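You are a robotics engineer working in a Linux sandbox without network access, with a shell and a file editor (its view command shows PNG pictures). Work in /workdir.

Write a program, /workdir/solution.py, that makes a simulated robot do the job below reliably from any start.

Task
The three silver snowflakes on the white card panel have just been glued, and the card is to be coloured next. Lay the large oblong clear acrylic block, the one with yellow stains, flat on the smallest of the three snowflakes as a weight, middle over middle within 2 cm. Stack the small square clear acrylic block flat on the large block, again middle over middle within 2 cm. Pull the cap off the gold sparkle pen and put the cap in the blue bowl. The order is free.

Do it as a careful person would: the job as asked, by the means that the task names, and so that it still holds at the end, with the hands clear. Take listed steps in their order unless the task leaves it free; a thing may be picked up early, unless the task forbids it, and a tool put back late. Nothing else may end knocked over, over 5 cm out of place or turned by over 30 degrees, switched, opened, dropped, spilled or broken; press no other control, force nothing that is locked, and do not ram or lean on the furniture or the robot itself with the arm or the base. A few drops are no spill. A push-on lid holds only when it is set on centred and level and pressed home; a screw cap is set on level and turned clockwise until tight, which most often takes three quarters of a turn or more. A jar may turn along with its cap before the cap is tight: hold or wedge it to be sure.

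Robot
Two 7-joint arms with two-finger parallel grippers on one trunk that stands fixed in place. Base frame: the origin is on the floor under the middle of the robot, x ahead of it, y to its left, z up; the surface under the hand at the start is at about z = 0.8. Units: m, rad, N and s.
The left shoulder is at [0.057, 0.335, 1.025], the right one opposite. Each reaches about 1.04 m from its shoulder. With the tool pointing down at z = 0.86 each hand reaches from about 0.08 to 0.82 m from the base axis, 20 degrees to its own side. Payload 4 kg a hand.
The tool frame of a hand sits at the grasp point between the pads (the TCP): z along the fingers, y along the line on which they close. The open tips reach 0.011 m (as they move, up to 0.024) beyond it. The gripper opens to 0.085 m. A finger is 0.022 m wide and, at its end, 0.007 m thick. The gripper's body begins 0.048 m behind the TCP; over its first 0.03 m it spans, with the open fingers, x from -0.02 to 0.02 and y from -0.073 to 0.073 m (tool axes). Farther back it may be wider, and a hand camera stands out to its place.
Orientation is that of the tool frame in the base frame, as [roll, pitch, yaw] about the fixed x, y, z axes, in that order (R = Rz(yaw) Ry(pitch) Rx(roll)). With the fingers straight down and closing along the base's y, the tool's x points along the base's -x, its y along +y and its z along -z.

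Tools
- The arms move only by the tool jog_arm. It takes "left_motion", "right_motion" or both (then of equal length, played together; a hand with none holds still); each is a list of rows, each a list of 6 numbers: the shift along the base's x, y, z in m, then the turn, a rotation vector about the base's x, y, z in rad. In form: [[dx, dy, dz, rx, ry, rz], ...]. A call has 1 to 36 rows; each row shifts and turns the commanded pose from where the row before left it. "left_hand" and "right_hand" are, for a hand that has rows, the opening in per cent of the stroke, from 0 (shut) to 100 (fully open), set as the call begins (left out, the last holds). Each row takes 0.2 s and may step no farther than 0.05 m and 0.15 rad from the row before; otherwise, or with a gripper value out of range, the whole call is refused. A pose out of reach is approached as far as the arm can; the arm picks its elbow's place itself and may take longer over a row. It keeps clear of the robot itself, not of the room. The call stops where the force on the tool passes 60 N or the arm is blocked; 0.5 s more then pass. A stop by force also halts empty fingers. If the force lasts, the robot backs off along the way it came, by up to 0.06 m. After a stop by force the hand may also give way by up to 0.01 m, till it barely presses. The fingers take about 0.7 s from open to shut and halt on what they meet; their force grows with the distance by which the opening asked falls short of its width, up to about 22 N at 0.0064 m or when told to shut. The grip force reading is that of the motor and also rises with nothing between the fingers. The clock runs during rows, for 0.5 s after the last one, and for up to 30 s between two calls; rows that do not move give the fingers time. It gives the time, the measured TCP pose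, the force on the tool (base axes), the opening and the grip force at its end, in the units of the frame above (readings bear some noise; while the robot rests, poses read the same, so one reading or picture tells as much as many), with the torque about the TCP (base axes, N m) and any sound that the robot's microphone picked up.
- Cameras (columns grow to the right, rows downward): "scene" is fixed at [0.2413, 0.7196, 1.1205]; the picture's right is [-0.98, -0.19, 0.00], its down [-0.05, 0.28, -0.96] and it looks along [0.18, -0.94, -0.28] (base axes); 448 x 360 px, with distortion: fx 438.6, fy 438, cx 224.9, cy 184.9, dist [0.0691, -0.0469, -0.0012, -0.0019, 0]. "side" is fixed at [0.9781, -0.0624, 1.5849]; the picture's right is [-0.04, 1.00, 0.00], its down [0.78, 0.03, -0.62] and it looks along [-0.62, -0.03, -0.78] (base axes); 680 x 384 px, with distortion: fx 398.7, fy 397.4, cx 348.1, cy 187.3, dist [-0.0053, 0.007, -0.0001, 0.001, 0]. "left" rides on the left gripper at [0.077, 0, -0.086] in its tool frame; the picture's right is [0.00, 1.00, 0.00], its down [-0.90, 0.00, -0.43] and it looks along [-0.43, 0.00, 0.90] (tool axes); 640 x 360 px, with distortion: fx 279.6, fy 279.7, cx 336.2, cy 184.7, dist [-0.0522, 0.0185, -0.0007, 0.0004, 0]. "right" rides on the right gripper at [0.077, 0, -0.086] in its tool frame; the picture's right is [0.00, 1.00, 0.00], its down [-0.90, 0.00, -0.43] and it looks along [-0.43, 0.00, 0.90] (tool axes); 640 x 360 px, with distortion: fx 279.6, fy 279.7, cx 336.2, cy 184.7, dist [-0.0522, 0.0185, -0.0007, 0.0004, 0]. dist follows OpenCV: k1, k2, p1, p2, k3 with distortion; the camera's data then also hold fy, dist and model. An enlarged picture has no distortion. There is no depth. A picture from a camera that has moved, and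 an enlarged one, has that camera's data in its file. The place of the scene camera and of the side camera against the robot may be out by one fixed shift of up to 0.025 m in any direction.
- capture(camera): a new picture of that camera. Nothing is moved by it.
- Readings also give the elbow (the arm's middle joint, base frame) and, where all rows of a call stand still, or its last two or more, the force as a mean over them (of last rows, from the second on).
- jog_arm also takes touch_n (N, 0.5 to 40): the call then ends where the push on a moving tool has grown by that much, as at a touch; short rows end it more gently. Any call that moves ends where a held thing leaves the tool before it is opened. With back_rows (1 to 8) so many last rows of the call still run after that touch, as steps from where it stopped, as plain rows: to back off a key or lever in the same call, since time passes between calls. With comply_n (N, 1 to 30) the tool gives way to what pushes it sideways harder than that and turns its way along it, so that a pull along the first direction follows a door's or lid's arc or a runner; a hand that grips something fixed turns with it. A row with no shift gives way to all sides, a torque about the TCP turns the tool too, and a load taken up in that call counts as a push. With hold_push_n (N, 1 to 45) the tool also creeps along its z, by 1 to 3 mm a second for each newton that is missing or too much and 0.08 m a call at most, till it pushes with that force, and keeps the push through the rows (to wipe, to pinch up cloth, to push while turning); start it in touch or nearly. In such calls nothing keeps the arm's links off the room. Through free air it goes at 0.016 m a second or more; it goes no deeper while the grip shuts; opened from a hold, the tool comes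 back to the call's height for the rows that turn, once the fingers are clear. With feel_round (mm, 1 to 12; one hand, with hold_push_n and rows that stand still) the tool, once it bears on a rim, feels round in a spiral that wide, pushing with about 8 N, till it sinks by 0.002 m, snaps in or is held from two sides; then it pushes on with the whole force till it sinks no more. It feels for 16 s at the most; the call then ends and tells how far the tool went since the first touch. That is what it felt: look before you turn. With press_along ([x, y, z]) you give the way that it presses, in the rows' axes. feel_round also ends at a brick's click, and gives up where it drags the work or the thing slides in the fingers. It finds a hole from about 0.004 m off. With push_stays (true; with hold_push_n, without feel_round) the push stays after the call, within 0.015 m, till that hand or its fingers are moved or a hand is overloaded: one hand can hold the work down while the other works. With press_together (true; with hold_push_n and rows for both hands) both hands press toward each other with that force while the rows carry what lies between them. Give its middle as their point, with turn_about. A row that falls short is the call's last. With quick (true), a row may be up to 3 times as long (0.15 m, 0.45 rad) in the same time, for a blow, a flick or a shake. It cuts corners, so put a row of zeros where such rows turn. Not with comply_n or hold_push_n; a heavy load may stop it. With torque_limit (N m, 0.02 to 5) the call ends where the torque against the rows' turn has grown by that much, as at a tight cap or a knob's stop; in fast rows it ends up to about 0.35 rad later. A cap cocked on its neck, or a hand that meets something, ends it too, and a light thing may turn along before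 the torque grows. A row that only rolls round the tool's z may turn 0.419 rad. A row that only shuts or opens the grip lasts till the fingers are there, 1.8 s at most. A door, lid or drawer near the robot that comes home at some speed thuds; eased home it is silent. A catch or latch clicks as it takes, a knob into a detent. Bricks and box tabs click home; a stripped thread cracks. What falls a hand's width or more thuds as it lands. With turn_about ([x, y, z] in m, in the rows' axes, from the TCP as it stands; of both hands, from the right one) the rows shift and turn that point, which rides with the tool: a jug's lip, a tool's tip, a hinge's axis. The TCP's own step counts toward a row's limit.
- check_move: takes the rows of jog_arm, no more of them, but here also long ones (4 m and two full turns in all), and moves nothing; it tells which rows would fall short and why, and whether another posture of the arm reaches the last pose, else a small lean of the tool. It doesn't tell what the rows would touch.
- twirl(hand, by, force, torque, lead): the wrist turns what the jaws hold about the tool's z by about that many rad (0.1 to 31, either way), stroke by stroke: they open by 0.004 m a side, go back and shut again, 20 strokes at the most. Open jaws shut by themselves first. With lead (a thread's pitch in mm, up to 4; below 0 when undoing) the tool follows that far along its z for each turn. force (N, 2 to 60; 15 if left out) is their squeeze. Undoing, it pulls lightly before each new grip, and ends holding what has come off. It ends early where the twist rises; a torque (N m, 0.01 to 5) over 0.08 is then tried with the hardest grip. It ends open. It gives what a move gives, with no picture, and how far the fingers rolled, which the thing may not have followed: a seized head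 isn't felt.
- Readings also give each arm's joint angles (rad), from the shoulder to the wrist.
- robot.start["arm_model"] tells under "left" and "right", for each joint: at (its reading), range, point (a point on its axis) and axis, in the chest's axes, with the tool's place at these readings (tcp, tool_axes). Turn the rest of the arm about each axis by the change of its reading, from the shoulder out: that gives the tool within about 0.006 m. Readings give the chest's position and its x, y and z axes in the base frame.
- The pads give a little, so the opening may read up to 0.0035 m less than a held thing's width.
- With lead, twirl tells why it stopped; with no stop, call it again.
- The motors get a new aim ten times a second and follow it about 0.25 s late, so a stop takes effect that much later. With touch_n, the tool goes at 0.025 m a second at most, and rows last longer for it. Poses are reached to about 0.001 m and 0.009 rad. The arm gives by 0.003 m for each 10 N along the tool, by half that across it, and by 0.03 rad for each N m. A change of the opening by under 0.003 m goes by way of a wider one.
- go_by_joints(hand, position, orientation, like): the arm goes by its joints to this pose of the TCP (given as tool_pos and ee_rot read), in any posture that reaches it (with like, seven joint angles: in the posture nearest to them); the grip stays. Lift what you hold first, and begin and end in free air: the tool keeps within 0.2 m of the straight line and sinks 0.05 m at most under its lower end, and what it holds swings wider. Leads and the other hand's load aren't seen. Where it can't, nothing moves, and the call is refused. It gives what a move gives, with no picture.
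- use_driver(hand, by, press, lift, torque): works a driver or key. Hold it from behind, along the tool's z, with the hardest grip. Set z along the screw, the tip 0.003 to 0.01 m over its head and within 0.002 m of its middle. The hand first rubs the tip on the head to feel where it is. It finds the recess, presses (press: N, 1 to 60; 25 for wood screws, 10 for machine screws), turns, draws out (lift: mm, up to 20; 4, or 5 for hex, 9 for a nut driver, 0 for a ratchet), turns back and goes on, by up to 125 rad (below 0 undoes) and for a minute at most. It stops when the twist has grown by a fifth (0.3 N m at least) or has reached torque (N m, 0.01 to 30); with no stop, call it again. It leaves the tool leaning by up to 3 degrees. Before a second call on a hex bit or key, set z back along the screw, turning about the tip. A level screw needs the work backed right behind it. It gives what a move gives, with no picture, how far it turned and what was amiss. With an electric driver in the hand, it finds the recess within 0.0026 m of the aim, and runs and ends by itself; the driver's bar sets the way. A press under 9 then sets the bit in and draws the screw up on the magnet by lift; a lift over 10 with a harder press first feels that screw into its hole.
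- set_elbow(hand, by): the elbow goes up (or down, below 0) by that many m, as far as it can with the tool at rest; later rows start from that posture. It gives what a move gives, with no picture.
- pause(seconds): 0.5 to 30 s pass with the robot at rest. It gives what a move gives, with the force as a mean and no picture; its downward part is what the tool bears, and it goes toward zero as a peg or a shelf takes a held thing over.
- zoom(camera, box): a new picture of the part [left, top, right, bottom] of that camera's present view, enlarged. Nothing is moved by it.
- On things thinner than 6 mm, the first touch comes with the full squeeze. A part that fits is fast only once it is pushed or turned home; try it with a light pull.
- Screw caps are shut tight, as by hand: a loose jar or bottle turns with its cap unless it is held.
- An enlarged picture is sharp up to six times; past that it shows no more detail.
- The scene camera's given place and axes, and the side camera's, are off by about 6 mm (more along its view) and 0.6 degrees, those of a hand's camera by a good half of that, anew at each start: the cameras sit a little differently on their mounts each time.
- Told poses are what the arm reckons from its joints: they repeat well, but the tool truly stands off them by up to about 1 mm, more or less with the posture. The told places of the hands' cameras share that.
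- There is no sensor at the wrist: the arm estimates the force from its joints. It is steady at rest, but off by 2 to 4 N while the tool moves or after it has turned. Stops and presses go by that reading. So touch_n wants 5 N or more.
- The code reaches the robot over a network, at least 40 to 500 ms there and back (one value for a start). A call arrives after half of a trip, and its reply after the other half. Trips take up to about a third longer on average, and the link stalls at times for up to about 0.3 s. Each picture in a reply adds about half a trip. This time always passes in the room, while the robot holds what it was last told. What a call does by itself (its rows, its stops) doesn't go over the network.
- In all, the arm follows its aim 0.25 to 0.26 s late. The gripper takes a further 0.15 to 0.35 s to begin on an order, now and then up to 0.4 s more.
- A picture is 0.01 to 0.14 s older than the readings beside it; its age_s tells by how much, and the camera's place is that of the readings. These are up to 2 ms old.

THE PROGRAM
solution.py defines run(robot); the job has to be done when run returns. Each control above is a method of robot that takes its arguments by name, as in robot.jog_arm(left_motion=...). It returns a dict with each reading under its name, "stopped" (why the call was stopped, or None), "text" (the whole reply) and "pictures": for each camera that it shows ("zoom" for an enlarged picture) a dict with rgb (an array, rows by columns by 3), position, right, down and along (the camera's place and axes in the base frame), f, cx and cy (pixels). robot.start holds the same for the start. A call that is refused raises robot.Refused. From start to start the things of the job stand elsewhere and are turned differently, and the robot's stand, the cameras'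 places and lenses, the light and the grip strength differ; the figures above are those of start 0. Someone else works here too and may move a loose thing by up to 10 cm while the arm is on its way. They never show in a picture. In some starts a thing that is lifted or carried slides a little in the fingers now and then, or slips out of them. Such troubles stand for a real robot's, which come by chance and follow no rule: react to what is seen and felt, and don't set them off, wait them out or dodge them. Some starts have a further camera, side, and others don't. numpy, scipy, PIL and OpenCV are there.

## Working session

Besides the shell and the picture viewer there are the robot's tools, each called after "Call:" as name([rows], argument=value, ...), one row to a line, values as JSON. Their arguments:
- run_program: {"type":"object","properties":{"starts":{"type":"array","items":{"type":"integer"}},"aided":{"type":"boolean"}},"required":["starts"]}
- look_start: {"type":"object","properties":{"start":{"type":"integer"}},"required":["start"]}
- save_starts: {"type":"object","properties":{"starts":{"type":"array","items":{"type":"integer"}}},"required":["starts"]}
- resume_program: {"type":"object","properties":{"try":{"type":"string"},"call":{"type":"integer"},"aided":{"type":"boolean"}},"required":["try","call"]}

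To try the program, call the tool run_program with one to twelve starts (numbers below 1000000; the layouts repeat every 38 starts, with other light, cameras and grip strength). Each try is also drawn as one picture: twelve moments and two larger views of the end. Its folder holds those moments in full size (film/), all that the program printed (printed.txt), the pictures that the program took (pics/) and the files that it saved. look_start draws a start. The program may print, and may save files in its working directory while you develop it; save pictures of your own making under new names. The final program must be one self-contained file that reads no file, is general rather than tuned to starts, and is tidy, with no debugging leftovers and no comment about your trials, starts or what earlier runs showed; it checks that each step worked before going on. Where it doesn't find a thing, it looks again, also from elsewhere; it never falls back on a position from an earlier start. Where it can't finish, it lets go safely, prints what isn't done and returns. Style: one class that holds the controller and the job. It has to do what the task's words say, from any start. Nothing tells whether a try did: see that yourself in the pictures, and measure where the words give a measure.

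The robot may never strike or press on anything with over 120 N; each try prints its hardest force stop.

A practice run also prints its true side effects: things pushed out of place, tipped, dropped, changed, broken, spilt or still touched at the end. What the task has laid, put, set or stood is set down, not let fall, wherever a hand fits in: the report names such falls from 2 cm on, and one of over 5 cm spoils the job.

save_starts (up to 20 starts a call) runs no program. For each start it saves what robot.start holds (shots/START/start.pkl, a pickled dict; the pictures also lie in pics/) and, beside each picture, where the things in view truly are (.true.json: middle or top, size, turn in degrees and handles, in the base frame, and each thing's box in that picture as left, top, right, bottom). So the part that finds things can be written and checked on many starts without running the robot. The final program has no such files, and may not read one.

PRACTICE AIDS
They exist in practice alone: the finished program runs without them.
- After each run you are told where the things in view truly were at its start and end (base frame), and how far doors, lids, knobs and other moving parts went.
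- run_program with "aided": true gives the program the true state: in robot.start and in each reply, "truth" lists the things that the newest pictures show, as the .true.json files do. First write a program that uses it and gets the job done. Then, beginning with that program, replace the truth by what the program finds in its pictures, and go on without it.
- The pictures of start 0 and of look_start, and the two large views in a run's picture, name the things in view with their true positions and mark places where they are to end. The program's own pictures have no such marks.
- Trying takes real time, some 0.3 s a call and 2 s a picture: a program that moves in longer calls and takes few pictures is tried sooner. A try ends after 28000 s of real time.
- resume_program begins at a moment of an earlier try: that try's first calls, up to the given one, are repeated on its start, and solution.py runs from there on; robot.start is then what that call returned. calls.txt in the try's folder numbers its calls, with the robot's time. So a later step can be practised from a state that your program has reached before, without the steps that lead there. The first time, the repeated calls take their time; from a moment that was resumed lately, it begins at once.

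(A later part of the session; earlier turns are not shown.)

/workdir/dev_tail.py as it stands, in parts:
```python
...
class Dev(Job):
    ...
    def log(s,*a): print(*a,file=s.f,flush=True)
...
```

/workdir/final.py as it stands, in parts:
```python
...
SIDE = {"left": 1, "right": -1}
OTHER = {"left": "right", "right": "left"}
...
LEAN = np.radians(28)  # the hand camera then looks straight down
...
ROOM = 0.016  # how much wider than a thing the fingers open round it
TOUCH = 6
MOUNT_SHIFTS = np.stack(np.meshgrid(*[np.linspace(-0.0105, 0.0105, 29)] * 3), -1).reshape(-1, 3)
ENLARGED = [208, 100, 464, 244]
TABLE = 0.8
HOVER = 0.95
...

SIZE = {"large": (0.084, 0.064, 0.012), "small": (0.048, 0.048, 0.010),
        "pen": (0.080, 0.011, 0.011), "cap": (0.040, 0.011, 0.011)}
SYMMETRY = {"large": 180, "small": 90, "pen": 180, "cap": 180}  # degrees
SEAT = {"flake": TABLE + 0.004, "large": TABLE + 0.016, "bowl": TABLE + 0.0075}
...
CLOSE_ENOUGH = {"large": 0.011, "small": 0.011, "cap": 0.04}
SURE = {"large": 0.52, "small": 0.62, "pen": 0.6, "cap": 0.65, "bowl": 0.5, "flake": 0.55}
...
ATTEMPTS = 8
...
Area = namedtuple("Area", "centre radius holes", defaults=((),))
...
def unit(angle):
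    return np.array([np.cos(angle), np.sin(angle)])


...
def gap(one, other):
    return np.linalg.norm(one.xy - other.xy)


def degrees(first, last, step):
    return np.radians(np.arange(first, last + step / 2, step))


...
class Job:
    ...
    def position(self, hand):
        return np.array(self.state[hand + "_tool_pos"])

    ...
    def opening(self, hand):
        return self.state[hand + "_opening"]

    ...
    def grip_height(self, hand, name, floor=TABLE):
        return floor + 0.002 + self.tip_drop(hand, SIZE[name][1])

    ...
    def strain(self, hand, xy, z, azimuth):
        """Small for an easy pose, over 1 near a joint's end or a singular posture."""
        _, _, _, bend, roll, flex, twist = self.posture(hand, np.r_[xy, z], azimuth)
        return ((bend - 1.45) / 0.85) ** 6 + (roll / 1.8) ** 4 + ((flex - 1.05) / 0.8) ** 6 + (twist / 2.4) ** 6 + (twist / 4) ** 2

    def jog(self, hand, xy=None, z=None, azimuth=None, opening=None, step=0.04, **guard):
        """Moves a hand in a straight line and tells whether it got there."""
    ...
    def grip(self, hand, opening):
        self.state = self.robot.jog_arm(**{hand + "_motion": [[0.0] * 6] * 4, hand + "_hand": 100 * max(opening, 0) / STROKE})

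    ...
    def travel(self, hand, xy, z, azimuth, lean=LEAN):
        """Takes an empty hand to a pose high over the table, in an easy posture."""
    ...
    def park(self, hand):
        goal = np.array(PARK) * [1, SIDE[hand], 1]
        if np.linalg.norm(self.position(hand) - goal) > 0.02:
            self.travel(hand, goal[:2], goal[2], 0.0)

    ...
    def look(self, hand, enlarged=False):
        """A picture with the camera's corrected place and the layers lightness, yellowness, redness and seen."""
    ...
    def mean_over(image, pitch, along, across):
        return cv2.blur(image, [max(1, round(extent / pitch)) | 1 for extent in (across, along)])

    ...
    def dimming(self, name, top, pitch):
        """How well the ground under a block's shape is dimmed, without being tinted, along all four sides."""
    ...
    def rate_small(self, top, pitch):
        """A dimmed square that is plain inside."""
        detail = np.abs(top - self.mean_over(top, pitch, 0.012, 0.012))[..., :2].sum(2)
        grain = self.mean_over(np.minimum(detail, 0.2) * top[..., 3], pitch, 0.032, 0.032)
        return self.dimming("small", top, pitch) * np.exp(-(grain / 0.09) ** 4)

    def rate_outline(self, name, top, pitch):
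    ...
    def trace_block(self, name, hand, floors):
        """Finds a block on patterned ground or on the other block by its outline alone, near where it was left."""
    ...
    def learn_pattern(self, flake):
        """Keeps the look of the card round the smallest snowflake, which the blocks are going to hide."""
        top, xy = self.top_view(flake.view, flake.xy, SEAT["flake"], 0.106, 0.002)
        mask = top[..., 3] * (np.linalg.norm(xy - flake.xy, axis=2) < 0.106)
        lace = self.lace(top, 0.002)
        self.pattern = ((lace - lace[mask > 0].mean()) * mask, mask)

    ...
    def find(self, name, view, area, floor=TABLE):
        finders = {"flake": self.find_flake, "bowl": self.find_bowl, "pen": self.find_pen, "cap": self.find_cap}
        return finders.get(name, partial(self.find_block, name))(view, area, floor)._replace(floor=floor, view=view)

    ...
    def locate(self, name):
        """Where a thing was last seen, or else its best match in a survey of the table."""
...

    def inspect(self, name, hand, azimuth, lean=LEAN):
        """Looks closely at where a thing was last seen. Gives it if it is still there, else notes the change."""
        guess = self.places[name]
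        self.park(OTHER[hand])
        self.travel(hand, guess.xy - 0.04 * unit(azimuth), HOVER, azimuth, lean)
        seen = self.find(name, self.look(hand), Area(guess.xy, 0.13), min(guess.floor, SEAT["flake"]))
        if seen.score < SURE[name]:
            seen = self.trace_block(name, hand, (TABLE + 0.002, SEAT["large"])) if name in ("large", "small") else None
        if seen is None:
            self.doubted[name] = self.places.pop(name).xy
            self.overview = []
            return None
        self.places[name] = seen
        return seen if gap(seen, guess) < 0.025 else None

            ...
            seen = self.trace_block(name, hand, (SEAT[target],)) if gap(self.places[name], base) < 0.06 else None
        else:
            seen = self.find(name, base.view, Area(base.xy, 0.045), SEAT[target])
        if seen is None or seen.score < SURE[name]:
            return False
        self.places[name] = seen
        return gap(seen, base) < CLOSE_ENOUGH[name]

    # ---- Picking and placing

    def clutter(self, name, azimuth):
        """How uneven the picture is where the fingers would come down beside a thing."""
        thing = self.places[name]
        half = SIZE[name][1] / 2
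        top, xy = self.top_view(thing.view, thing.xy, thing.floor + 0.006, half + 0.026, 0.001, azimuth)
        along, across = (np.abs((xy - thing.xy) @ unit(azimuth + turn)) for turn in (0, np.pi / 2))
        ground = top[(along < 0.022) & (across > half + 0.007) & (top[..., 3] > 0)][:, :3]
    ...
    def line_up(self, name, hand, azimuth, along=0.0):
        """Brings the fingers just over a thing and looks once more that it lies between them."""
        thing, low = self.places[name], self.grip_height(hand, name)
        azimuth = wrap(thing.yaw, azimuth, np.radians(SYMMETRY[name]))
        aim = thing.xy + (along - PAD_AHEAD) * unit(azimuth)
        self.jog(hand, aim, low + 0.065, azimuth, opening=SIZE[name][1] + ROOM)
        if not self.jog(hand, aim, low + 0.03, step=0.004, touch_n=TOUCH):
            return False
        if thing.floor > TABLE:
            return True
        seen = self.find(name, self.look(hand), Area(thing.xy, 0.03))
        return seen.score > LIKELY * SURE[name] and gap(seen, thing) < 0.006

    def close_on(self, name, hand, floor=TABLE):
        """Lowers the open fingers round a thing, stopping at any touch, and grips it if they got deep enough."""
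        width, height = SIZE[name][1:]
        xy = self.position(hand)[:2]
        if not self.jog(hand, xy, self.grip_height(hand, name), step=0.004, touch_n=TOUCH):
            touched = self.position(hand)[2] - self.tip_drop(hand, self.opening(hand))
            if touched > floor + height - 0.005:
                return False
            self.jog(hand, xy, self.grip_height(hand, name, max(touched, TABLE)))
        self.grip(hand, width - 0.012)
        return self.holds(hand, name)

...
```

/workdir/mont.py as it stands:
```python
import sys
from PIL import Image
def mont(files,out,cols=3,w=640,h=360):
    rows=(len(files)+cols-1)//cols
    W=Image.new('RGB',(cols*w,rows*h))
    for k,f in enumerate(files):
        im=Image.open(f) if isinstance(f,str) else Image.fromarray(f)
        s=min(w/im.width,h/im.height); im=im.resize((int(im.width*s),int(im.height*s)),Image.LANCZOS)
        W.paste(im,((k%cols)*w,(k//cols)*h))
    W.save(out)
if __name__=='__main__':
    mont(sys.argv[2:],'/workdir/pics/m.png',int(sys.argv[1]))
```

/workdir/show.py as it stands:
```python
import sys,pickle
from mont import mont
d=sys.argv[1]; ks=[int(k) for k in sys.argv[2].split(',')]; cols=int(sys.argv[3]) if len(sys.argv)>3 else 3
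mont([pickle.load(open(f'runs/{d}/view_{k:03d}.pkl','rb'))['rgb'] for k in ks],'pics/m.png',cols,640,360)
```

```bash
cd /workdir && for s in 1 2 6 7; do echo "=== $s"; grep -v '^  [0-9]' runs/008_start$s/log.txt | grep -v 'r0.34' | sed -n '/FIND pen/,$p' | cut -c1-170 | head -40; done
```

```text
=== 1
FIND pen v16 r0.13 score 0.82 [ 0.4065 -0.13  ] 90 err [0.5 3. ] 0.3s
GOLD 0.52
FIND pen v17 r0.03 score 0.78 [ 0.4065 -0.1285] 90 err [0.5 4.5] 0.3s
      truth gold pen cap [0.407, -0.06, 0.806] -1.0 -> [0.407, 0.001, 0.806] -17.0 90
FIND pen v18 r0.13 score 0.82 [ 0.4065 -0.13  ] 90 err [-0.5  2. ] 0.3s
GOLD 0.05
FIND bowl v19 r0.13 score 0.76 [ 0.3125 -0.1935] 0 err [ 0.5 -2.5] 0.0s
LIES cap bowl False
  clutter cap 90 0.0
  clutter cap 270 0.0
GRASP cap left [270. 255.] failed 0
FIND cap v20 r0.13 score 0.75 [ 0.4084 -0.0027] 90 err [ 1.4 -2.7] 0.4s
FIND cap v21 r0.03 score 0.00 [ 0.4084 -0.0027] 0 err [ 1.4 -2.7] 0.1s
  clutter cap 90 0.011
  clutter cap 270 0.011
GRASP cap left [270. 255.] failed 1
FIND cap v22 r0.13 score 0.71 [ 0.4074 -0.0022] 90 err [ 0.4 -2.2] 0.3s
FIND cap v23 r0.03 score 0.00 [ 0.4074 -0.0022] 0 err [ 0.4 -2.2] 0.1s
  clutter cap 90 0.003
  clutter cap 270 0.003
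GRASP cap right [ 90. 120.] failed 2
FIND cap v24 r0.13 score 0.71 [0.4074 0.0028] 90 err [0.4 2.8] 0.3s
FIND cap v25 r0.03 score 0.00 [0.4074 0.0028] 0 err [0.4 2.8] 0.1s
  clutter cap 90 0.0
  clutter cap 270 0.0
GRASP cap left [90. 30.] failed 3
FIND cap v26 r0.13 score 0.70 [0.4074 0.0013] 90 err [0.4 1.3] 0.4s
  !! check left hand would fall short: row 3 (row 3: the arm would meet the other arm; short by 0.008 m and 0.035 rad; another posture of the arm reaches the last pose)
  clutter cap 90 0.0
  clutter cap 270 0.0
GRASP cap right [270. 300.] failed 4
FIND cap v27 r0.13 score 0.73 [ 0.4074 -0.0022] 90 err [ 0.4 -2.2] 0.4s
FIND cap v28 r0.03 score 0.00 [ 0.4074 -0.0022] 0 err [ 0.4 -2.2] 0.1s
  clutter cap 90 0.006
  clutter cap 270 0.006
GRASP cap left [270. 255.] failed 5
FIND cap v29 r0.13 score 0.74 [ 0.4079 -0.0027] 90 err [ 0.9 -2.7] 0.4s
FIND cap v30 r0.03 score 0.00 [ 0.4079 -0.0027] 0 err [ 0.9 -2.7] 0.1s
  clutter cap 90 0.003
  clutter cap 270 0.003
=== 2
FIND pen v16 r0.13 score 0.80 [ 0.5078 -0.133 ] 90 err [1.8 0. ] 0.5s
GOLD 0.52
FIND pen v17 r0.03 score 0.80 [ 0.5078 -0.1325] 90 err [1.8 0.5] 0.2s
      truth gold pen cap [0.507, -0.06, 0.806] -178.0 -> [0.505, 0.0, 0.806] 175.0 90
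FIND pen v18 r0.13 score 0.80 [ 0.5088 -0.133 ] 91 err [1.5 0. ] 0.4s
GOLD 0.03
FIND bowl v19 r0.13 score 0.77 [ 0.4074 -0.4795] 0 err [-0.6 -0.5] 0.1s
LIES cap bowl False
  clutter cap 90 0.0
  clutter cap 270 0.0
GRASP cap right [90. 60.] failed 0
FIND cap v20 r0.13 score 0.73 [ 0.5072 -0.0005] 90 err [ 2.2 -0.5] 0.4s
FIND cap v21 r0.03 score 0.00 [ 0.5072 -0.0005] 0 err [ 2.2 -0.5] 0.2s
  clutter cap 90 0.0
  clutter cap 270 0.0
GRASP cap right [270. 270.] failed 1
FIND cap v22 r0.13 score 0.76 [ 0.5057 -0.0015] 90 err [ 0.7 -1.5] 0.4s
FIND cap v23 r0.03 score 0.00 [ 0.5057 -0.0015] 0 err [ 0.7 -1.5] 0.1s
  clutter cap 90 0.0
  clutter cap 270 0.0
GRASP cap right [90. 60.] failed 2
FIND cap v24 r0.13 score 0.75 [ 0.5068 -0.0005] 92 err [ 1.8 -0.5] 0.4s
FIND cap v25 r0.03 score 0.00 [ 0.5068 -0.0005] 0 err [ 1.8 -0.5] 0.1s
  clutter cap 92 0.0
  clutter cap 272 0.0
GRASP cap right [272. 272.] failed 3
FIND cap v26 r0.13 score 0.76 [ 0.5063 -0.0015] 90 err [ 1.3 -1.5] 0.5s
FIND cap v27 r0.03 score 0.00 [ 0.5063 -0.0015] 0 err [ 1.3 -1.5] 0.3s
  clutter cap 90 0.0
  clutter cap 270 0.0
GRASP cap right [90. 60.] failed 4
FIND cap v28 r0.13 score 0.73 [ 0.5073 -0.0005] 90 err [ 2.3 -0.5] 0.4s
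FIND cap v29 r0.03 score 0.00 [ 0.5073 -0.0005] 0 err [ 2.3 -0.5] 0.1s
  clutter cap 90 0.0
  clutter cap 270 0.0
GRASP cap right [270. 270.] failed 5
FIND cap v30 r0.13 score 0.74 [ 0.5063 -0.0025] 90 err [ 1.3 -2.5] 0.4s
FIND cap v31 r0.03 score 0.00 [ 0.5063 -0.0025] 0 err [ 1.3 -2.5] 0.1s
  clutter cap 90 0.0
  clutter cap 270 0.0
=== 6
FIND pen v30 r0.13 score 0.81 [ 0.5066 -0.0811] 90 err [0.6 1.9] 0.4s
GOLD 0.53
FIND pen v31 r0.03 score 0.80 [ 0.5067 -0.0831] 89 err [ 1.  -0.1] 0.3s
      truth gold pen cap [0.508, -0.01, 0.806] 177.0 -> [0.508, 0.049, 0.806] -171.0 90
FIND pen v32 r0.13 score 0.81 [ 0.5076 -0.0811] 90 err [0.6 1.9] 0.7s
GOLD 0.05
FIND bowl v33 r0.13 score 0.76 [ 0.4202 -0.4761] 0 err [ 0.2 -1.1] 0.1s
LIES cap bowl False
  clutter cap 90 0.0
  clutter cap 270 0.0
GRASP cap right [90. 60.] failed 0
FIND cap v34 r0.13 score 0.73 [0.5086 0.0502] 90 err [0.6 1.2] 0.4s
FIND cap v35 r0.03 score 0.00 [0.5086 0.0502] 0 err [0.6 1.2] 0.3s
  clutter cap 90 0.0
  clutter cap 270 0.0
GRASP cap right [90. 60.] failed 1
FIND cap v36 r0.13 score 0.74 [0.5086 0.0497] 90 err [0.6 0.7] 0.4s
FIND cap v37 r0.03 score 0.00 [0.5086 0.0497] 0 err [0.6 0.7] 0.2s
  clutter cap 90 0.0
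  clutter cap 270 0.0
GRASP cap right [90. 60.] failed 2
FIND cap v38 r0.13 score 0.74 [0.5091 0.0507] 90 err [1.1 1.7] 0.4s
FIND cap v39 r0.03 score 0.00 [0.5091 0.0507] 0 err [1.1 1.7] 0.1s
  clutter cap 90 0.0
  clutter cap 270 0.0
GRASP cap right [90. 60.] failed 3
FIND cap v40 r0.13 score 0.75 [0.5086 0.0507] 90 err [0.6 1.7] 0.5s
FIND cap v41 r0.03 score 0.00 [0.5086 0.0507] 0 err [0.6 1.7] 0.1s
  clutter cap 90 0.0
  clutter cap 270 0.0
GRASP cap right [90. 60.] failed 4
FIND cap v42 r0.13 score 0.74 [0.5091 0.0502] 90 err [1.1 1.2] 0.4s
FIND cap v43 r0.03 score 0.00 [0.5091 0.0502] 0 err [1.1 1.2] 0.1s
  clutter cap 90 0.0
  clutter cap 270 0.0
GRASP cap right [90. 60.] failed 5
FIND cap v44 r0.13 score 0.74 [0.5086 0.0502] 90 err [0.6 1.2] 0.5s
FIND cap v45 r0.03 score 0.00 [0.5086 0.0502] 0 err [0.6 1.2] 0.1s
  clutter cap 90 0.0
  clutter cap 270 0.0
=== 7
FIND pen v18 r0.13 score 0.82 [ 0.4061 -0.1315] 90 err [0.1 1.5] 0.3s
GOLD 0.63
FIND pen v19 r0.03 score 0.81 [ 0.4071 -0.132 ] 90 err [1.1 1. ] 0.2s
      truth gold pen cap [0.407, -0.06, 0.806] -177.0 -> [0.406, 0.002, 0.806] -172.0 90
FIND pen v20 r0.13 score 0.82 [ 0.4066 -0.1315] 90 err [-0.4  0.5] 0.3s
GOLD 0.06
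FIND bowl v21 r0.13 score 0.78 [ 0.3968 -0.5834] 0 err [-0.2 -1.4] 0.0s
LIES cap bowl False
  clutter cap 90 0.0
  clutter cap 270 0.0
GRASP cap right [90. 60.] failed 0
FIND cap v22 r0.13 score 0.77 [0.407  0.0022] 90 err [0.  1.2] 0.4s
FIND cap v23 r0.03 score 0.00 [0.407  0.0022] 0 err [0.  1.2] 0.2s
  clutter cap 90 0.0
  clutter cap 270 0.0
GRASP cap right [270. 270.] failed 1
FIND cap v24 r0.13 score 0.80 [ 0.407  -0.0008] 92 err [ 0.  -1.8] 0.4s
FIND cap v25 r0.03 score 0.00 [ 0.407  -0.0008] 0 err [ 0.  -1.8] 0.1s
  clutter cap 92 0.005
  clutter cap 272 0.005
GRASP cap right [92. 62.] failed 2
FIND cap v26 r0.13 score 0.76 [0.4066 0.0022] 92 err [-0.4  1.2] 0.4s
FIND cap v27 r0.03 score 0.00 [0.4066 0.0022] 0 err [-0.4  1.2] 0.3s
  clutter cap 92 0.0
  clutter cap 272 0.0
GRASP cap right [272. 272.] failed 3
FIND cap v28 r0.13 score 0.79 [ 0.4085 -0.0009] 88 err [ 1.5 -1.9] 0.4s
FIND cap v29 r0.03 score 0.00 [ 0.4085 -0.0009] 0 err [ 1.5 -1.9] 0.1s
  clutter cap 88 0.004
  clutter cap 268 0.004
GRASP cap right [88. 73.] failed 4
FIND cap v30 r0.13 score 0.76 [0.407  0.0026] 90 err [0.  1.6] 0.4s
FIND cap v31 r0.03 score 0.00 [0.407  0.0026] 0 err [0.  1.6] 0.1s
  clutter cap 90 0.0
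  clutter cap 270 0.0
GRASP cap right [270. 270.] failed 5
FIND cap v32 r0.13 score 0.80 [ 0.406  -0.0024] 90 err [-1.  -3.4] 0.5s
FIND cap v33 r0.03 score 0.00 [ 0.406  -0.0024] 0 err [-1.  -3.4] 0.2s
  clutter cap 90 0.005
  clutter cap 270 0.004
```

```bash
cd /workdir && python3 show.py 008_start1 20,21 2 && grep -v '^  [0-9]' runs/008_start6/log.txt | sed -n '1,/FIND pen v30/p' | cut -c1-150 | grep -v clutter | head -90
```

```text
SURVEY
mount {'left': array([-0.0008, -0.0038,  0.0007]), 'right': array([0.0023, 0.003 , 0.0023])}
FIND flake v0 r0.34 score 0.72 [0.7705 0.031 ] 0 err [ 1.5 -2. ] 1.3s
FIND flake v1 r0.34 score 0.43 [ 0.5083 -0.0756] 0 err [-260.7 -108.6] 1.7s
FIND flake v2 r0.34 score 0.70 [0.7707 0.0323] 0 err [ 1.7 -0.7] 1.7s
FIND flake v3 r0.34 score 0.35 [ 0.6231 -0.3686] 0 err [-145.9 -401.6] 2.9s
FIND flake v4 r0.34 score 0.42 [ 0.6268 -0.3089] 0 err [-142.2 -341.9] 3.1s
FIND flake v5 r0.13 score 0.72 [0.7705 0.031 ] 0 err [ 1.5 -2. ] 0.5s
LIES large flake False
FIND large v0 r0.34 score 0.80 [0.5835 0.2401] 88 err [2.5 0.1] 1.7s
FIND large v1 r0.34 score 0.64 [0.5814 0.2342] 90 err [ 0.4 -5.8] 2.6s
FIND large v2 r0.34 score 0.56 [0.5852 0.2378] 90 err [ 4.2 -2.2] 3.7s
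FIND large v3 r0.34 score 0.33 [ 0.5049 -0.088 ] 126 err [ -76.1 -328. ] 4.1s
FIND large v4 r0.34 score 0.29 [ 0.6469 -0.3246] 49 err [  65.9 -564.6] 2.7s
GRASP large left [268. 314.] failed 0
FIND large v6 r0.13 score 0.69 [0.5805 0.2396] 90 err [-0.5 -0.4] 0.7s
FIND large v7 r0.03 score 0.68 [0.5823 0.2378] 90 err [ 1.3 -2.2] 0.2s
      truth large acrylic block [0.581, 0.24, 0.806] -90.0 -> [0.581, 0.24, 0.853] -90.0 0
      truth large acrylic block [0.581, 0.24, 0.853] -90.0 -> [0.71, 0.095, 0.852] -47.0 0
FIND flake v8 r0.13 score 0.85 [0.7685 0.029 ] 0 err [-0.5 -4. ] 1.1s
      truth large acrylic block [0.71, 0.095, 0.852] -47.0 -> [0.771, 0.031, 0.853] -47.0 1
      truth large acrylic block [0.771, 0.031, 0.853] -47.0 -> [0.77, 0.031, 0.822] -47.0 1
      truth large acrylic block [0.77, 0.031, 0.822] -47.0 -> [0.771, 0.031, 0.811] -47.0 0
FIND flake v9 r0.13 score 0.93 [0.7705 0.031 ] 0 err [ 1.5 -2. ] 1.5s
FIND large v9 r0.045 score 0.83 [0.7705 0.0303] 135 err [ 0.5 -1.7] 0.3s
LIES large flake True
FIND large v10 r0.13 score 0.83 [0.7712 0.0303] 135 err [ 1.2 -1.7] 0.4s
LIES small large False
FIND small v0 r0.34 score 0.46 [0.5726 0.2225] -2 err [ 146.6 -137.5] 1.0s
FIND small v1 r0.34 score 0.65 [0.2436 0.1476] 3 err [-182.4 -212.4] 0.9s
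FIND small v2 r0.34 score 0.40 [0.5924 0.2052] 1 err [ 166.4 -154.8] 1.0s
FIND small v3 r0.34 score 0.56 [ 0.2434 -0.0444] 94 err [-182.6 -404.4] 1.2s
FIND small v4 r0.34 score 0.43 [ 0.2507 -0.281 ] 4 err [-175.3 -641. ] 0.9s
GRASP small right [ 3. 18.] failed 0
FIND small v11 r0.13 score 0.49 [0.3096 0.1471] 90 err [-116.4 -212.9] 0.4s
TRACE small v12 None
SURVEY
mount {'left': array([-0.0015, -0.0045,  0.0007]), 'right': array([0.0023, 0.003 , 0.0015])}
FIND small v13 r0.34 score 0.52 [0.8192 0.3804] 81 err [393.2  20.4] 0.9s
FIND small v14 r0.34 score 0.52 [0.2698 0.1541] 18 err [-156.2 -205.9] 0.9s
FIND small v15 r0.34 score 0.45 [0.7412 0.0305] 40 err [ 315.2 -329.5] 1.0s
FIND small v16 r0.34 score 0.48 [ 0.2545 -0.0318] 50 err [-171.5 -391.8] 1.1s
FIND small v17 r0.34 score 0.44 [ 0.2784 -0.283 ] 30 err [-147.6 -643. ] 1.0s
GRASP small right [18. 33.] failed 0
FIND small v18 r0.13 score 0.46 [0.3261 0.1517] 3 err [ -99.9 -208.3] 0.5s
TRACE small v19 None
SURVEY
mount {'left': array([-0.0008, -0.0038,  0.0007]), 'right': array([0.0023, 0.003 , 0.0015])}
FIND small v20 r0.34 score 0.73 [0.4283 0.3592] 36 err [ 2.3 -0.8] 0.8s
FIND small v21 r0.34 score 0.75 [0.426  0.3587] 36 err [ 0.  -1.3] 1.4s
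FIND small v22 r0.34 score 0.47 [0.7444 0.0329] 26 err [ 318.4 -327.1] 1.0s
FIND small v23 r0.34 score 0.52 [ 0.2306 -0.0066] 46 err [-195.4 -366.6] 0.9s
FIND small v24 r0.34 score 0.45 [ 0.3241 -0.5569] 87 err [-101.9 -916.9] 0.9s
GRASP small right [36. 36.] failed 0
FIND small v25 r0.13 score 0.85 [0.4279 0.3588] 36 err [ 1.9 -1.2] 0.4s
FIND small v26 r0.03 score 0.88 [0.4275 0.361 ] 36 err [1.5 1. ] 0.3s
      truth small acrylic block [0.427, 0.359, 0.805] 36.0 -> [0.427, 0.359, 0.853] 36.0 0
      truth small acrylic block [0.427, 0.359, 0.853] 36.0 -> [0.712, -0.011, 0.852] 36.0 0
FIND large v27 r0.13 score 0.74 [0.7702 0.0337] 132 err [0.2 1.7] 0.5s
      truth small acrylic block [0.712, -0.011, 0.852] 36.0 -> [0.77, 0.031, 0.852] 36.0 0
      truth small acrylic block [0.77, 0.031, 0.852] 36.0 -> [0.77, 0.03, 0.834] 36.0 1
      truth small acrylic block [0.77, 0.03, 0.834] 36.0 -> [0.771, 0.031, 0.821] 36.0 0
FIND large v28 r0.13 score 0.78 [0.7716 0.0321] 135 err [1.6 0.1] 0.5s
TRACE small v29 score 0.93 [0.7726 0.0315] 0.8160000000000001 err [1.6 0.5]
LIES small large True
FIND pen v20 r0.34 score 0.45 [0.5085 0.0019] 270 err [ 2.5 50.9] 1.3s
FIND pen v21 r0.34 score 0.43 [0.5073 0.0009] 271 err [ 1.6 50. ] 1.2s
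FIND pen v22 r0.34 score 0.81 [ 0.5091 -0.0831] 90 err [ 3.1 -0.1] 2.5s
FIND pen v23 r0.34 score 0.76 [ 0.5084 -0.0843] 90 err [ 2.4 -1.3] 1.9s
FIND pen v24 r0.34 score 0.64 [ 0.5087 -0.0816] 90 err [2.7 1.4] 2.5s
FIND pen v30 r0.13 score 0.81 [ 0.5066 -0.0811] 90 err [0.6 1.9] 0.4s
```

View /workdir/pics/m.png

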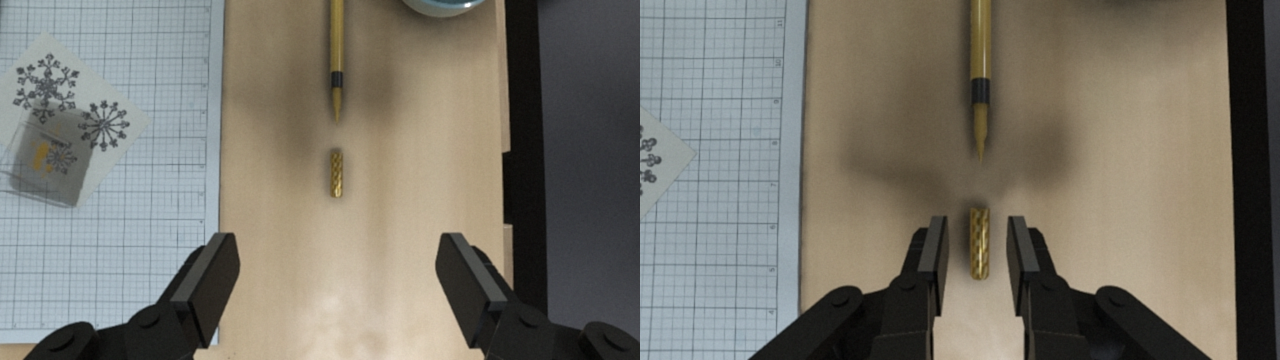

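```bash
cd /workdir && python3 show.py 008_start6 0,1,13,14,20,21 2 && cat ev.py
```

```text
import pickle,glob,re,numpy as np,sys,collections
import final
from final import Job,Area,unit,wrap
from vis0 import NAMES
np.set_printoptions(precision=1,suppress=True,linewidth=200)
class R: start={}
J=Job(R)
def prep(v):
    v=dict(v); r,g,b=np.log(v['rgb'].astype(np.float32)+6).transpose(2,0,1)
    v['layers']=np.dstack([(r+g+b)/3,(r+g)/2-b,r-g,v['free'].astype(np.float32)]); return v
def new(pattern):
    for f in sorted(glob.glob(pattern+'/view_*.pkl')):
        v=pickle.load(open(f,'rb')); z=v['position'][2]
        v['tag']='zoom' if 'dist' not in v else 'far' if z>1.1 else 'hover' if z>1.03 else 'low'; v['file']=f; yield v
def old(): return pickle.load(open('old_views.pkl','rb'))
def visible(v,t,half): return J.top_view(v,np.array(t['centre'][:2]),t['centre'][2],half,.002)[0][...,3].mean()
if __name__=='__main__':
    n=sys.argv[1]; Rr=collections.defaultdict(list)
    vs=[v for v in old() if v['tag'] in('survey','card','start','large_high','large_low','small_high','small_low','large_laid','small_short','small_laid','pen_high','cap_high')] if sys.argv[2]=='old' else new(sys.argv[2])
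    for v in vs:
        if v['tag']=='zoom' or NAMES[n] not in v['truth']: continue
        v=prep(v); t=v['truth'][NAMES[n]]; c=np.array(t['centre'][:2]); wide=v['position'][2]>1.1
        if t['foot_top_z'][0]>.81: c=c+9
        cen=v['position'][:2]+v['along'][:2]*.3*wide; rad=.34 if wide else .13
        r=J.find(n,v,Area(cen,rad),.804 if t['foot_top_z'][0]>.803 and t['foot_top_z'][0]<.81 else .8)
        e=np.linalg.norm(r.xy-c)*1000; vis=visible(v,t,.03) if np.linalg.norm(c-cen)<rad else 0
        k='ok' if e<20 else 'MISS' if vis>.97 else 'false'
        if k=='ok' and vis<.97: k='part'
        ey=abs(np.degrees(wrap(r.yaw-np.radians(t['yaw']),0,np.pi if n=='large' else np.pi/2)))
        if k=='MISS' or (k=='false' and r.score>.55) or (k=='ok' and (r.score<.55 or (not wide and (e>5 or ey>4)))): print(k,v['file'],v['tag'],round(r.score,2),r.xy*1000,c*1000,round(ey))
        Rr[('wide' if wide else v['tag'] if k!='false' else 'near',k)].append([r.score*100,min(e,999),ey])
    for k,r in sorted(Rr.items()): print(n,str(k).ljust(28),len(r),'min',np.min(r,0),'med',np.median(r,0),'max',np.max(r,0))
```

View /workdir/pics/m.png

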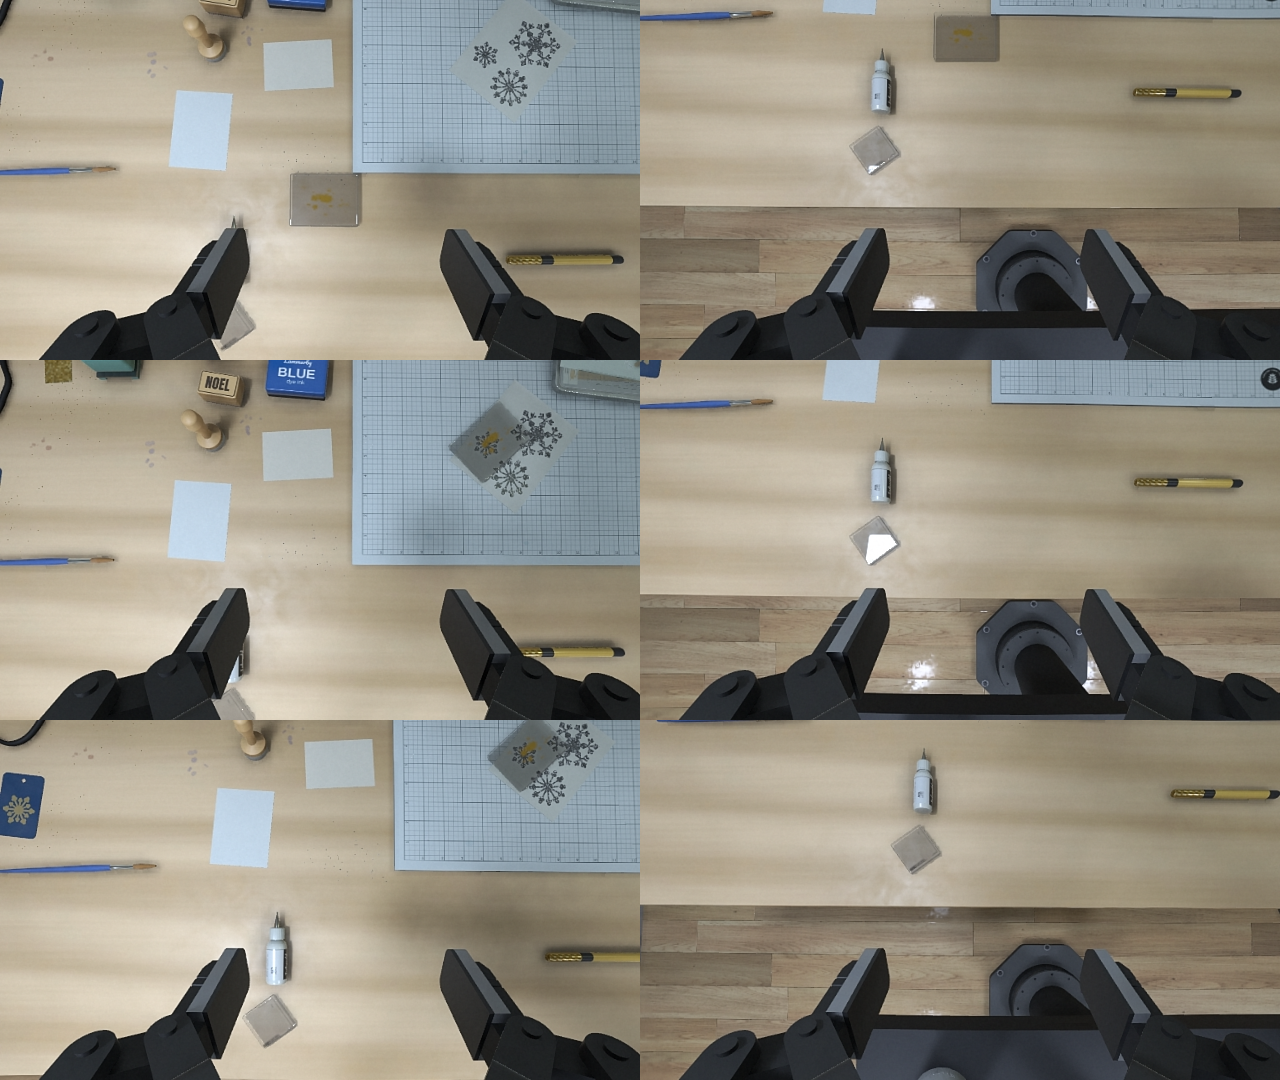

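```bash
cd /workdir && python3 - <<'EOF'
s=open('final.py').read()
def rep(a,b):
    global s
    assert s.count(a)==1,(a,s.count(a))
    s=s.replace(a,b)
rep('''
SIZE = {"large"''','''STANDPOINTS = [(-0.04, 0.0), (-0.04, 0.06), (-0.03, -0.06)]  # ahead and aside of a spot

SIZE = {"large"''')
rep('''        """A dimmed square that is plain inside."""
''','''        """A dimmed square that is plain inside and not dark."""
''')
rep('''        return self.dimming("small", top, pitch) * np.exp(-(grain / 0.09) ** 4)
''','''        shade = np.percentile(top[::4, ::4, 0], 75) - self.mean_over(top[..., 0], pitch, 0.032, 0.032)
        return self.dimming("small", top, pitch) * np.exp(-(grain / 0.09) ** 4 - (shade / 1.2) ** 6)
''')
a=s.index('    def inspect('); b=s.index('    # ---- Picking and placing')
s=s[:a]+'''    def close_looks(self, hand, xy, azimuth, lean=LEAN):
        """Pictures of a spot from one place after another, as a block may mirror a lamp into any one of them."""
        self.park(OTHER[hand])
        for ahead, aside in STANDPOINTS:
            self.travel(hand, xy + ahead * unit(azimuth) + aside * unit(azimuth + np.pi / 2), HOVER, azimuth, lean)
            yield self.look(hand)

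    def inspect(self, name, hand, azimuth, lean=LEAN):
        """Looks closely at where a thing was last seen. Gives it if it is still there, else notes the change."""
        guess = self.places[name]
        for view in self.close_looks(hand, guess.xy, azimuth, lean):
            seen = self.find(name, view, Area(guess.xy, 0.13), min(guess.floor, SEAT["flake"]))
            if seen.score < SURE[name] and name in ("large", "small"):
                seen = self.trace_block(name, hand, (TABLE + 0.002, SEAT["large"])) or seen
            if seen.score >= SURE[name]:
                self.places[name] = seen
                return seen if gap(seen, guess) < 0.025 else None
        self.doubted[name] = self.places.pop(name).xy
        self.overview = []
        return None

    def visit(self, name):
        """Brings a thing's place up to date with whichever hand gets over it most easily; gives that stance."""
        for _ in range(ATTEMPTS):
            xy = self.locate(name).xy
            hand, azimuth = min(itertools.product(SIDE, degrees(-165, 180, 15)), key=lambda stance: (
                self.strain(stance[0], xy - 0.04 * unit(stance[1]), HOVER, stance[1])
                + np.linalg.norm(self.position(stance[0])[:2] - xy)))
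            if self.inspect(name, hand, azimuth):
                return hand, azimuth
        raise LookupError(name)

    def lies_on(self, name, target):
        """Looks whether a thing is on or in its target."""
        hand, azimuth = self.visit(target)
        base = self.places[target]
        if target == "flake" and self.pattern is None:
            self.learn_pattern(base)
        if name not in self.places or gap(self.places[name], base) > 0.12:
            return False
        for view in self.close_looks(hand, base.xy, azimuth):
            if name == "small":
                seen = self.trace_block(name, hand, (SEAT[target],)) if gap(self.places[name], base) < 0.06 else None
            else:
                seen = self.find(name, view, Area(base.xy, 0.045), SEAT[target])
            if seen and seen.score >= SURE[name]:
                self.places[name] = seen
                return gap(seen, base) < CLOSE_ENOUGH[name]
        return False

'''+s[b:]
rep('''azimuth, opening=SIZE[name][1] + ROOM)
        if not self.jog(hand, aim, low + 0.03''','''azimuth, opening=max(SIZE[name][1] + ROOM, PEEK))
        if not self.jog(hand, aim, low + 0.03''')
rep('''TOUCH = 6
''','''PEEK = 0.045  # the least opening that lets the camera see the ground beside a thin thing
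TOUCH = 6
''')
rep('''        if not self.jog(hand, xy, self.grip_height(hand, name), step=0.004, touch_n=TOUCH):
''','''        if self.opening(hand) > width + ROOM + 0.003:
            self.grip(hand, width + ROOM)
        if not self.jog(hand, xy, self.grip_height(hand, name), step=0.004, touch_n=TOUCH):
''')
open('final.py','w').write(s)
EOF
cat final.py dev_tail.py > solution.py && time python3 ev.py small 'runs/008_start*'
```

```text
ok runs/008_start1/view_012.pkl low 0.72 [289.1 197.8] [284. 199.] 0
false runs/008_start6/view_003.pkl far 0.57 [ 330.9 -345.9] [426. 360.] 36
MISS runs/008_start6/view_014.pkl far 0.56 [317.4 531.5] [426. 360.] 37
small ('hover', 'ok')              5 min [69.9  1.   0. ] med [79.5  1.4  0. ] max [87.6  2.7  0.5]
small ('hover', 'part')            1 min [59.1  3.7  0. ] med [59.1  3.7  0. ] max [59.1  3.7  0. ]
small ('low', 'ok')                5 min [63.1  0.6  0. ] med [79.9  1.7  0. ] max [88.1  5.2  0.5]
small ('low', 'part')              2 min [50.2  5.4  1. ] med [58.6  8.7  2. ] max [66.9 12.   3. ]
small ('near', 'false')            117 min [ 27.3 165.3   0.5] med [ 36.2 999.   19. ] max [ 53.5 999.   45. ]
small ('wide', 'MISS')             1 min [ 56.4 203.   37.5] med [ 56.4 203.   37.5] max [ 56.4 203.   37.5]
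small ('wide', 'false')            20 min [ 30.3 168.6   0.5] med [ 44.  453.3  36. ] max [ 56.9 922.7  43.5]
small ('wide', 'ok')               7 min [65.6  0.4  0. ] med [72.9  3.2  0. ] max [79.4  6.6  1.5]
small ('wide', 'part')             2 min [42.8  2.4  0. ] med [58.   2.6  0.7] max [73.2  2.9  1.5]
real	1m29.899s
user	1m22.227s
sys	0m3.927s
```

```bash
cd /workdir && cat > brief.sh <<'EOF'
#!/bin/bash
# brief.sh RUN : one digest per try
for d in runs/$1_start*; do echo "== $d: $(tr '\n' ' ' < $d/printed.txt | cut -c1-160)"; grep -E '^(GRASP|LIES|SURVEY|TRACE)|!!|left the tool|REFUSED' $d/log.txt | sed -E 's/failed 0//; s/\[|\]//g; s/ +/ /g; s/GRASP/G/; s/LIES/L/; s/TRACE small v[0-9]+ score ([0-9.]+).*/T\1/; s/^ ([0-9]+) t.*left the tool.*/SLIP@\1/' | cut -c1-110 | tr '\n' '|'; echo; done
EOF
chmod +x brief.sh; ./brief.sh 008
```

```text
== runs/008_start1: Not done: cap in the blue bowl calls 156 views 37 surveys 1 t 385.0 
SURVEY|L large flake False|G large right 90. 75. |L large flake True|L small large False|G small right 334. 334. |T0.88|L small large True|L cap bowl False|G cap left 270. 255. |G cap left 270. 255. failed 1|G cap right 90. 120. failed 2|G cap left 90. 30. failed 3| !! check left hand would fall short: row 3 (row 3: the arm would meet the other arm; short by 0.008 m and 0.0|G cap right 270. 300. failed 4|G cap left 270. 255. failed 5|G cap right 90. 120. failed 6|G cap left 90. 30. failed 7| !! check left hand would fall short: row 3 (row 3: the arm would meet the other arm; short by 0.007 m and 0.0|L large flake True|T0.88|L small large True|
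== runs/008_start2: Not done: cap in the blue bowl calls 157 views 39 surveys 1 t 429.6 
SURVEY|L large flake False|G large right 90. 45. |L large flake True|L small large False|G small right 316. 362. |T0.86|L small large True|L cap bowl False|G cap right 90. 60. |G cap right 270. 270. failed 1|G cap right 90. 60. failed 2|G cap right 272. 272. failed 3|G cap right 90. 60. failed 4|G cap right 270. 270. failed 5|G cap right 90. 60. failed 6|G cap right 270. 270. failed 7|L large flake True|T0.88|L small large True|
== runs/008_start6: Not done: cap in the blue bowl calls 189 views 53 surveys 3 t 418.2 
SURVEY|L large flake False|G large left 268. 314. |L large flake True|L small large False|G small right 3. 18. |TRACE small v12 None|SURVEY|G small right 18. 33. |TRACE small v19 None|SURVEY|G small right 36. 36. |T0.93|L small large True|L cap bowl False|G cap right 90. 60. |G cap right 90. 60. failed 1|G cap right 90. 60. failed 2|G cap right 90. 60. failed 3|G cap right 90. 60. failed 4|G cap right 90. 60. failed 5|G cap right 90. 60. failed 6|G cap right 90. 60. failed 7|L large flake True|T0.92|L small large True|
== runs/008_start7: Not done: cap in the blue bowl calls 171 views 41 surveys 1 t 456.8 
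SURVEY|L large flake False|G large right 90. 90. |G large left 270. 285. |L large flake True|L small large False|G small right 340. 340. |T0.86|L small large True|L cap bowl False|G cap right 90. 60. |G cap right 270. 270. failed 1|G cap right 92. 62. failed 2|G cap right 272. 272. failed 3|G cap right 88. 73. failed 4|G cap right 270. 270. failed 5|G cap right 90. 60. failed 6|G cap right 270. 270. failed 7|L large flake True|T0.86|L small large True|
```

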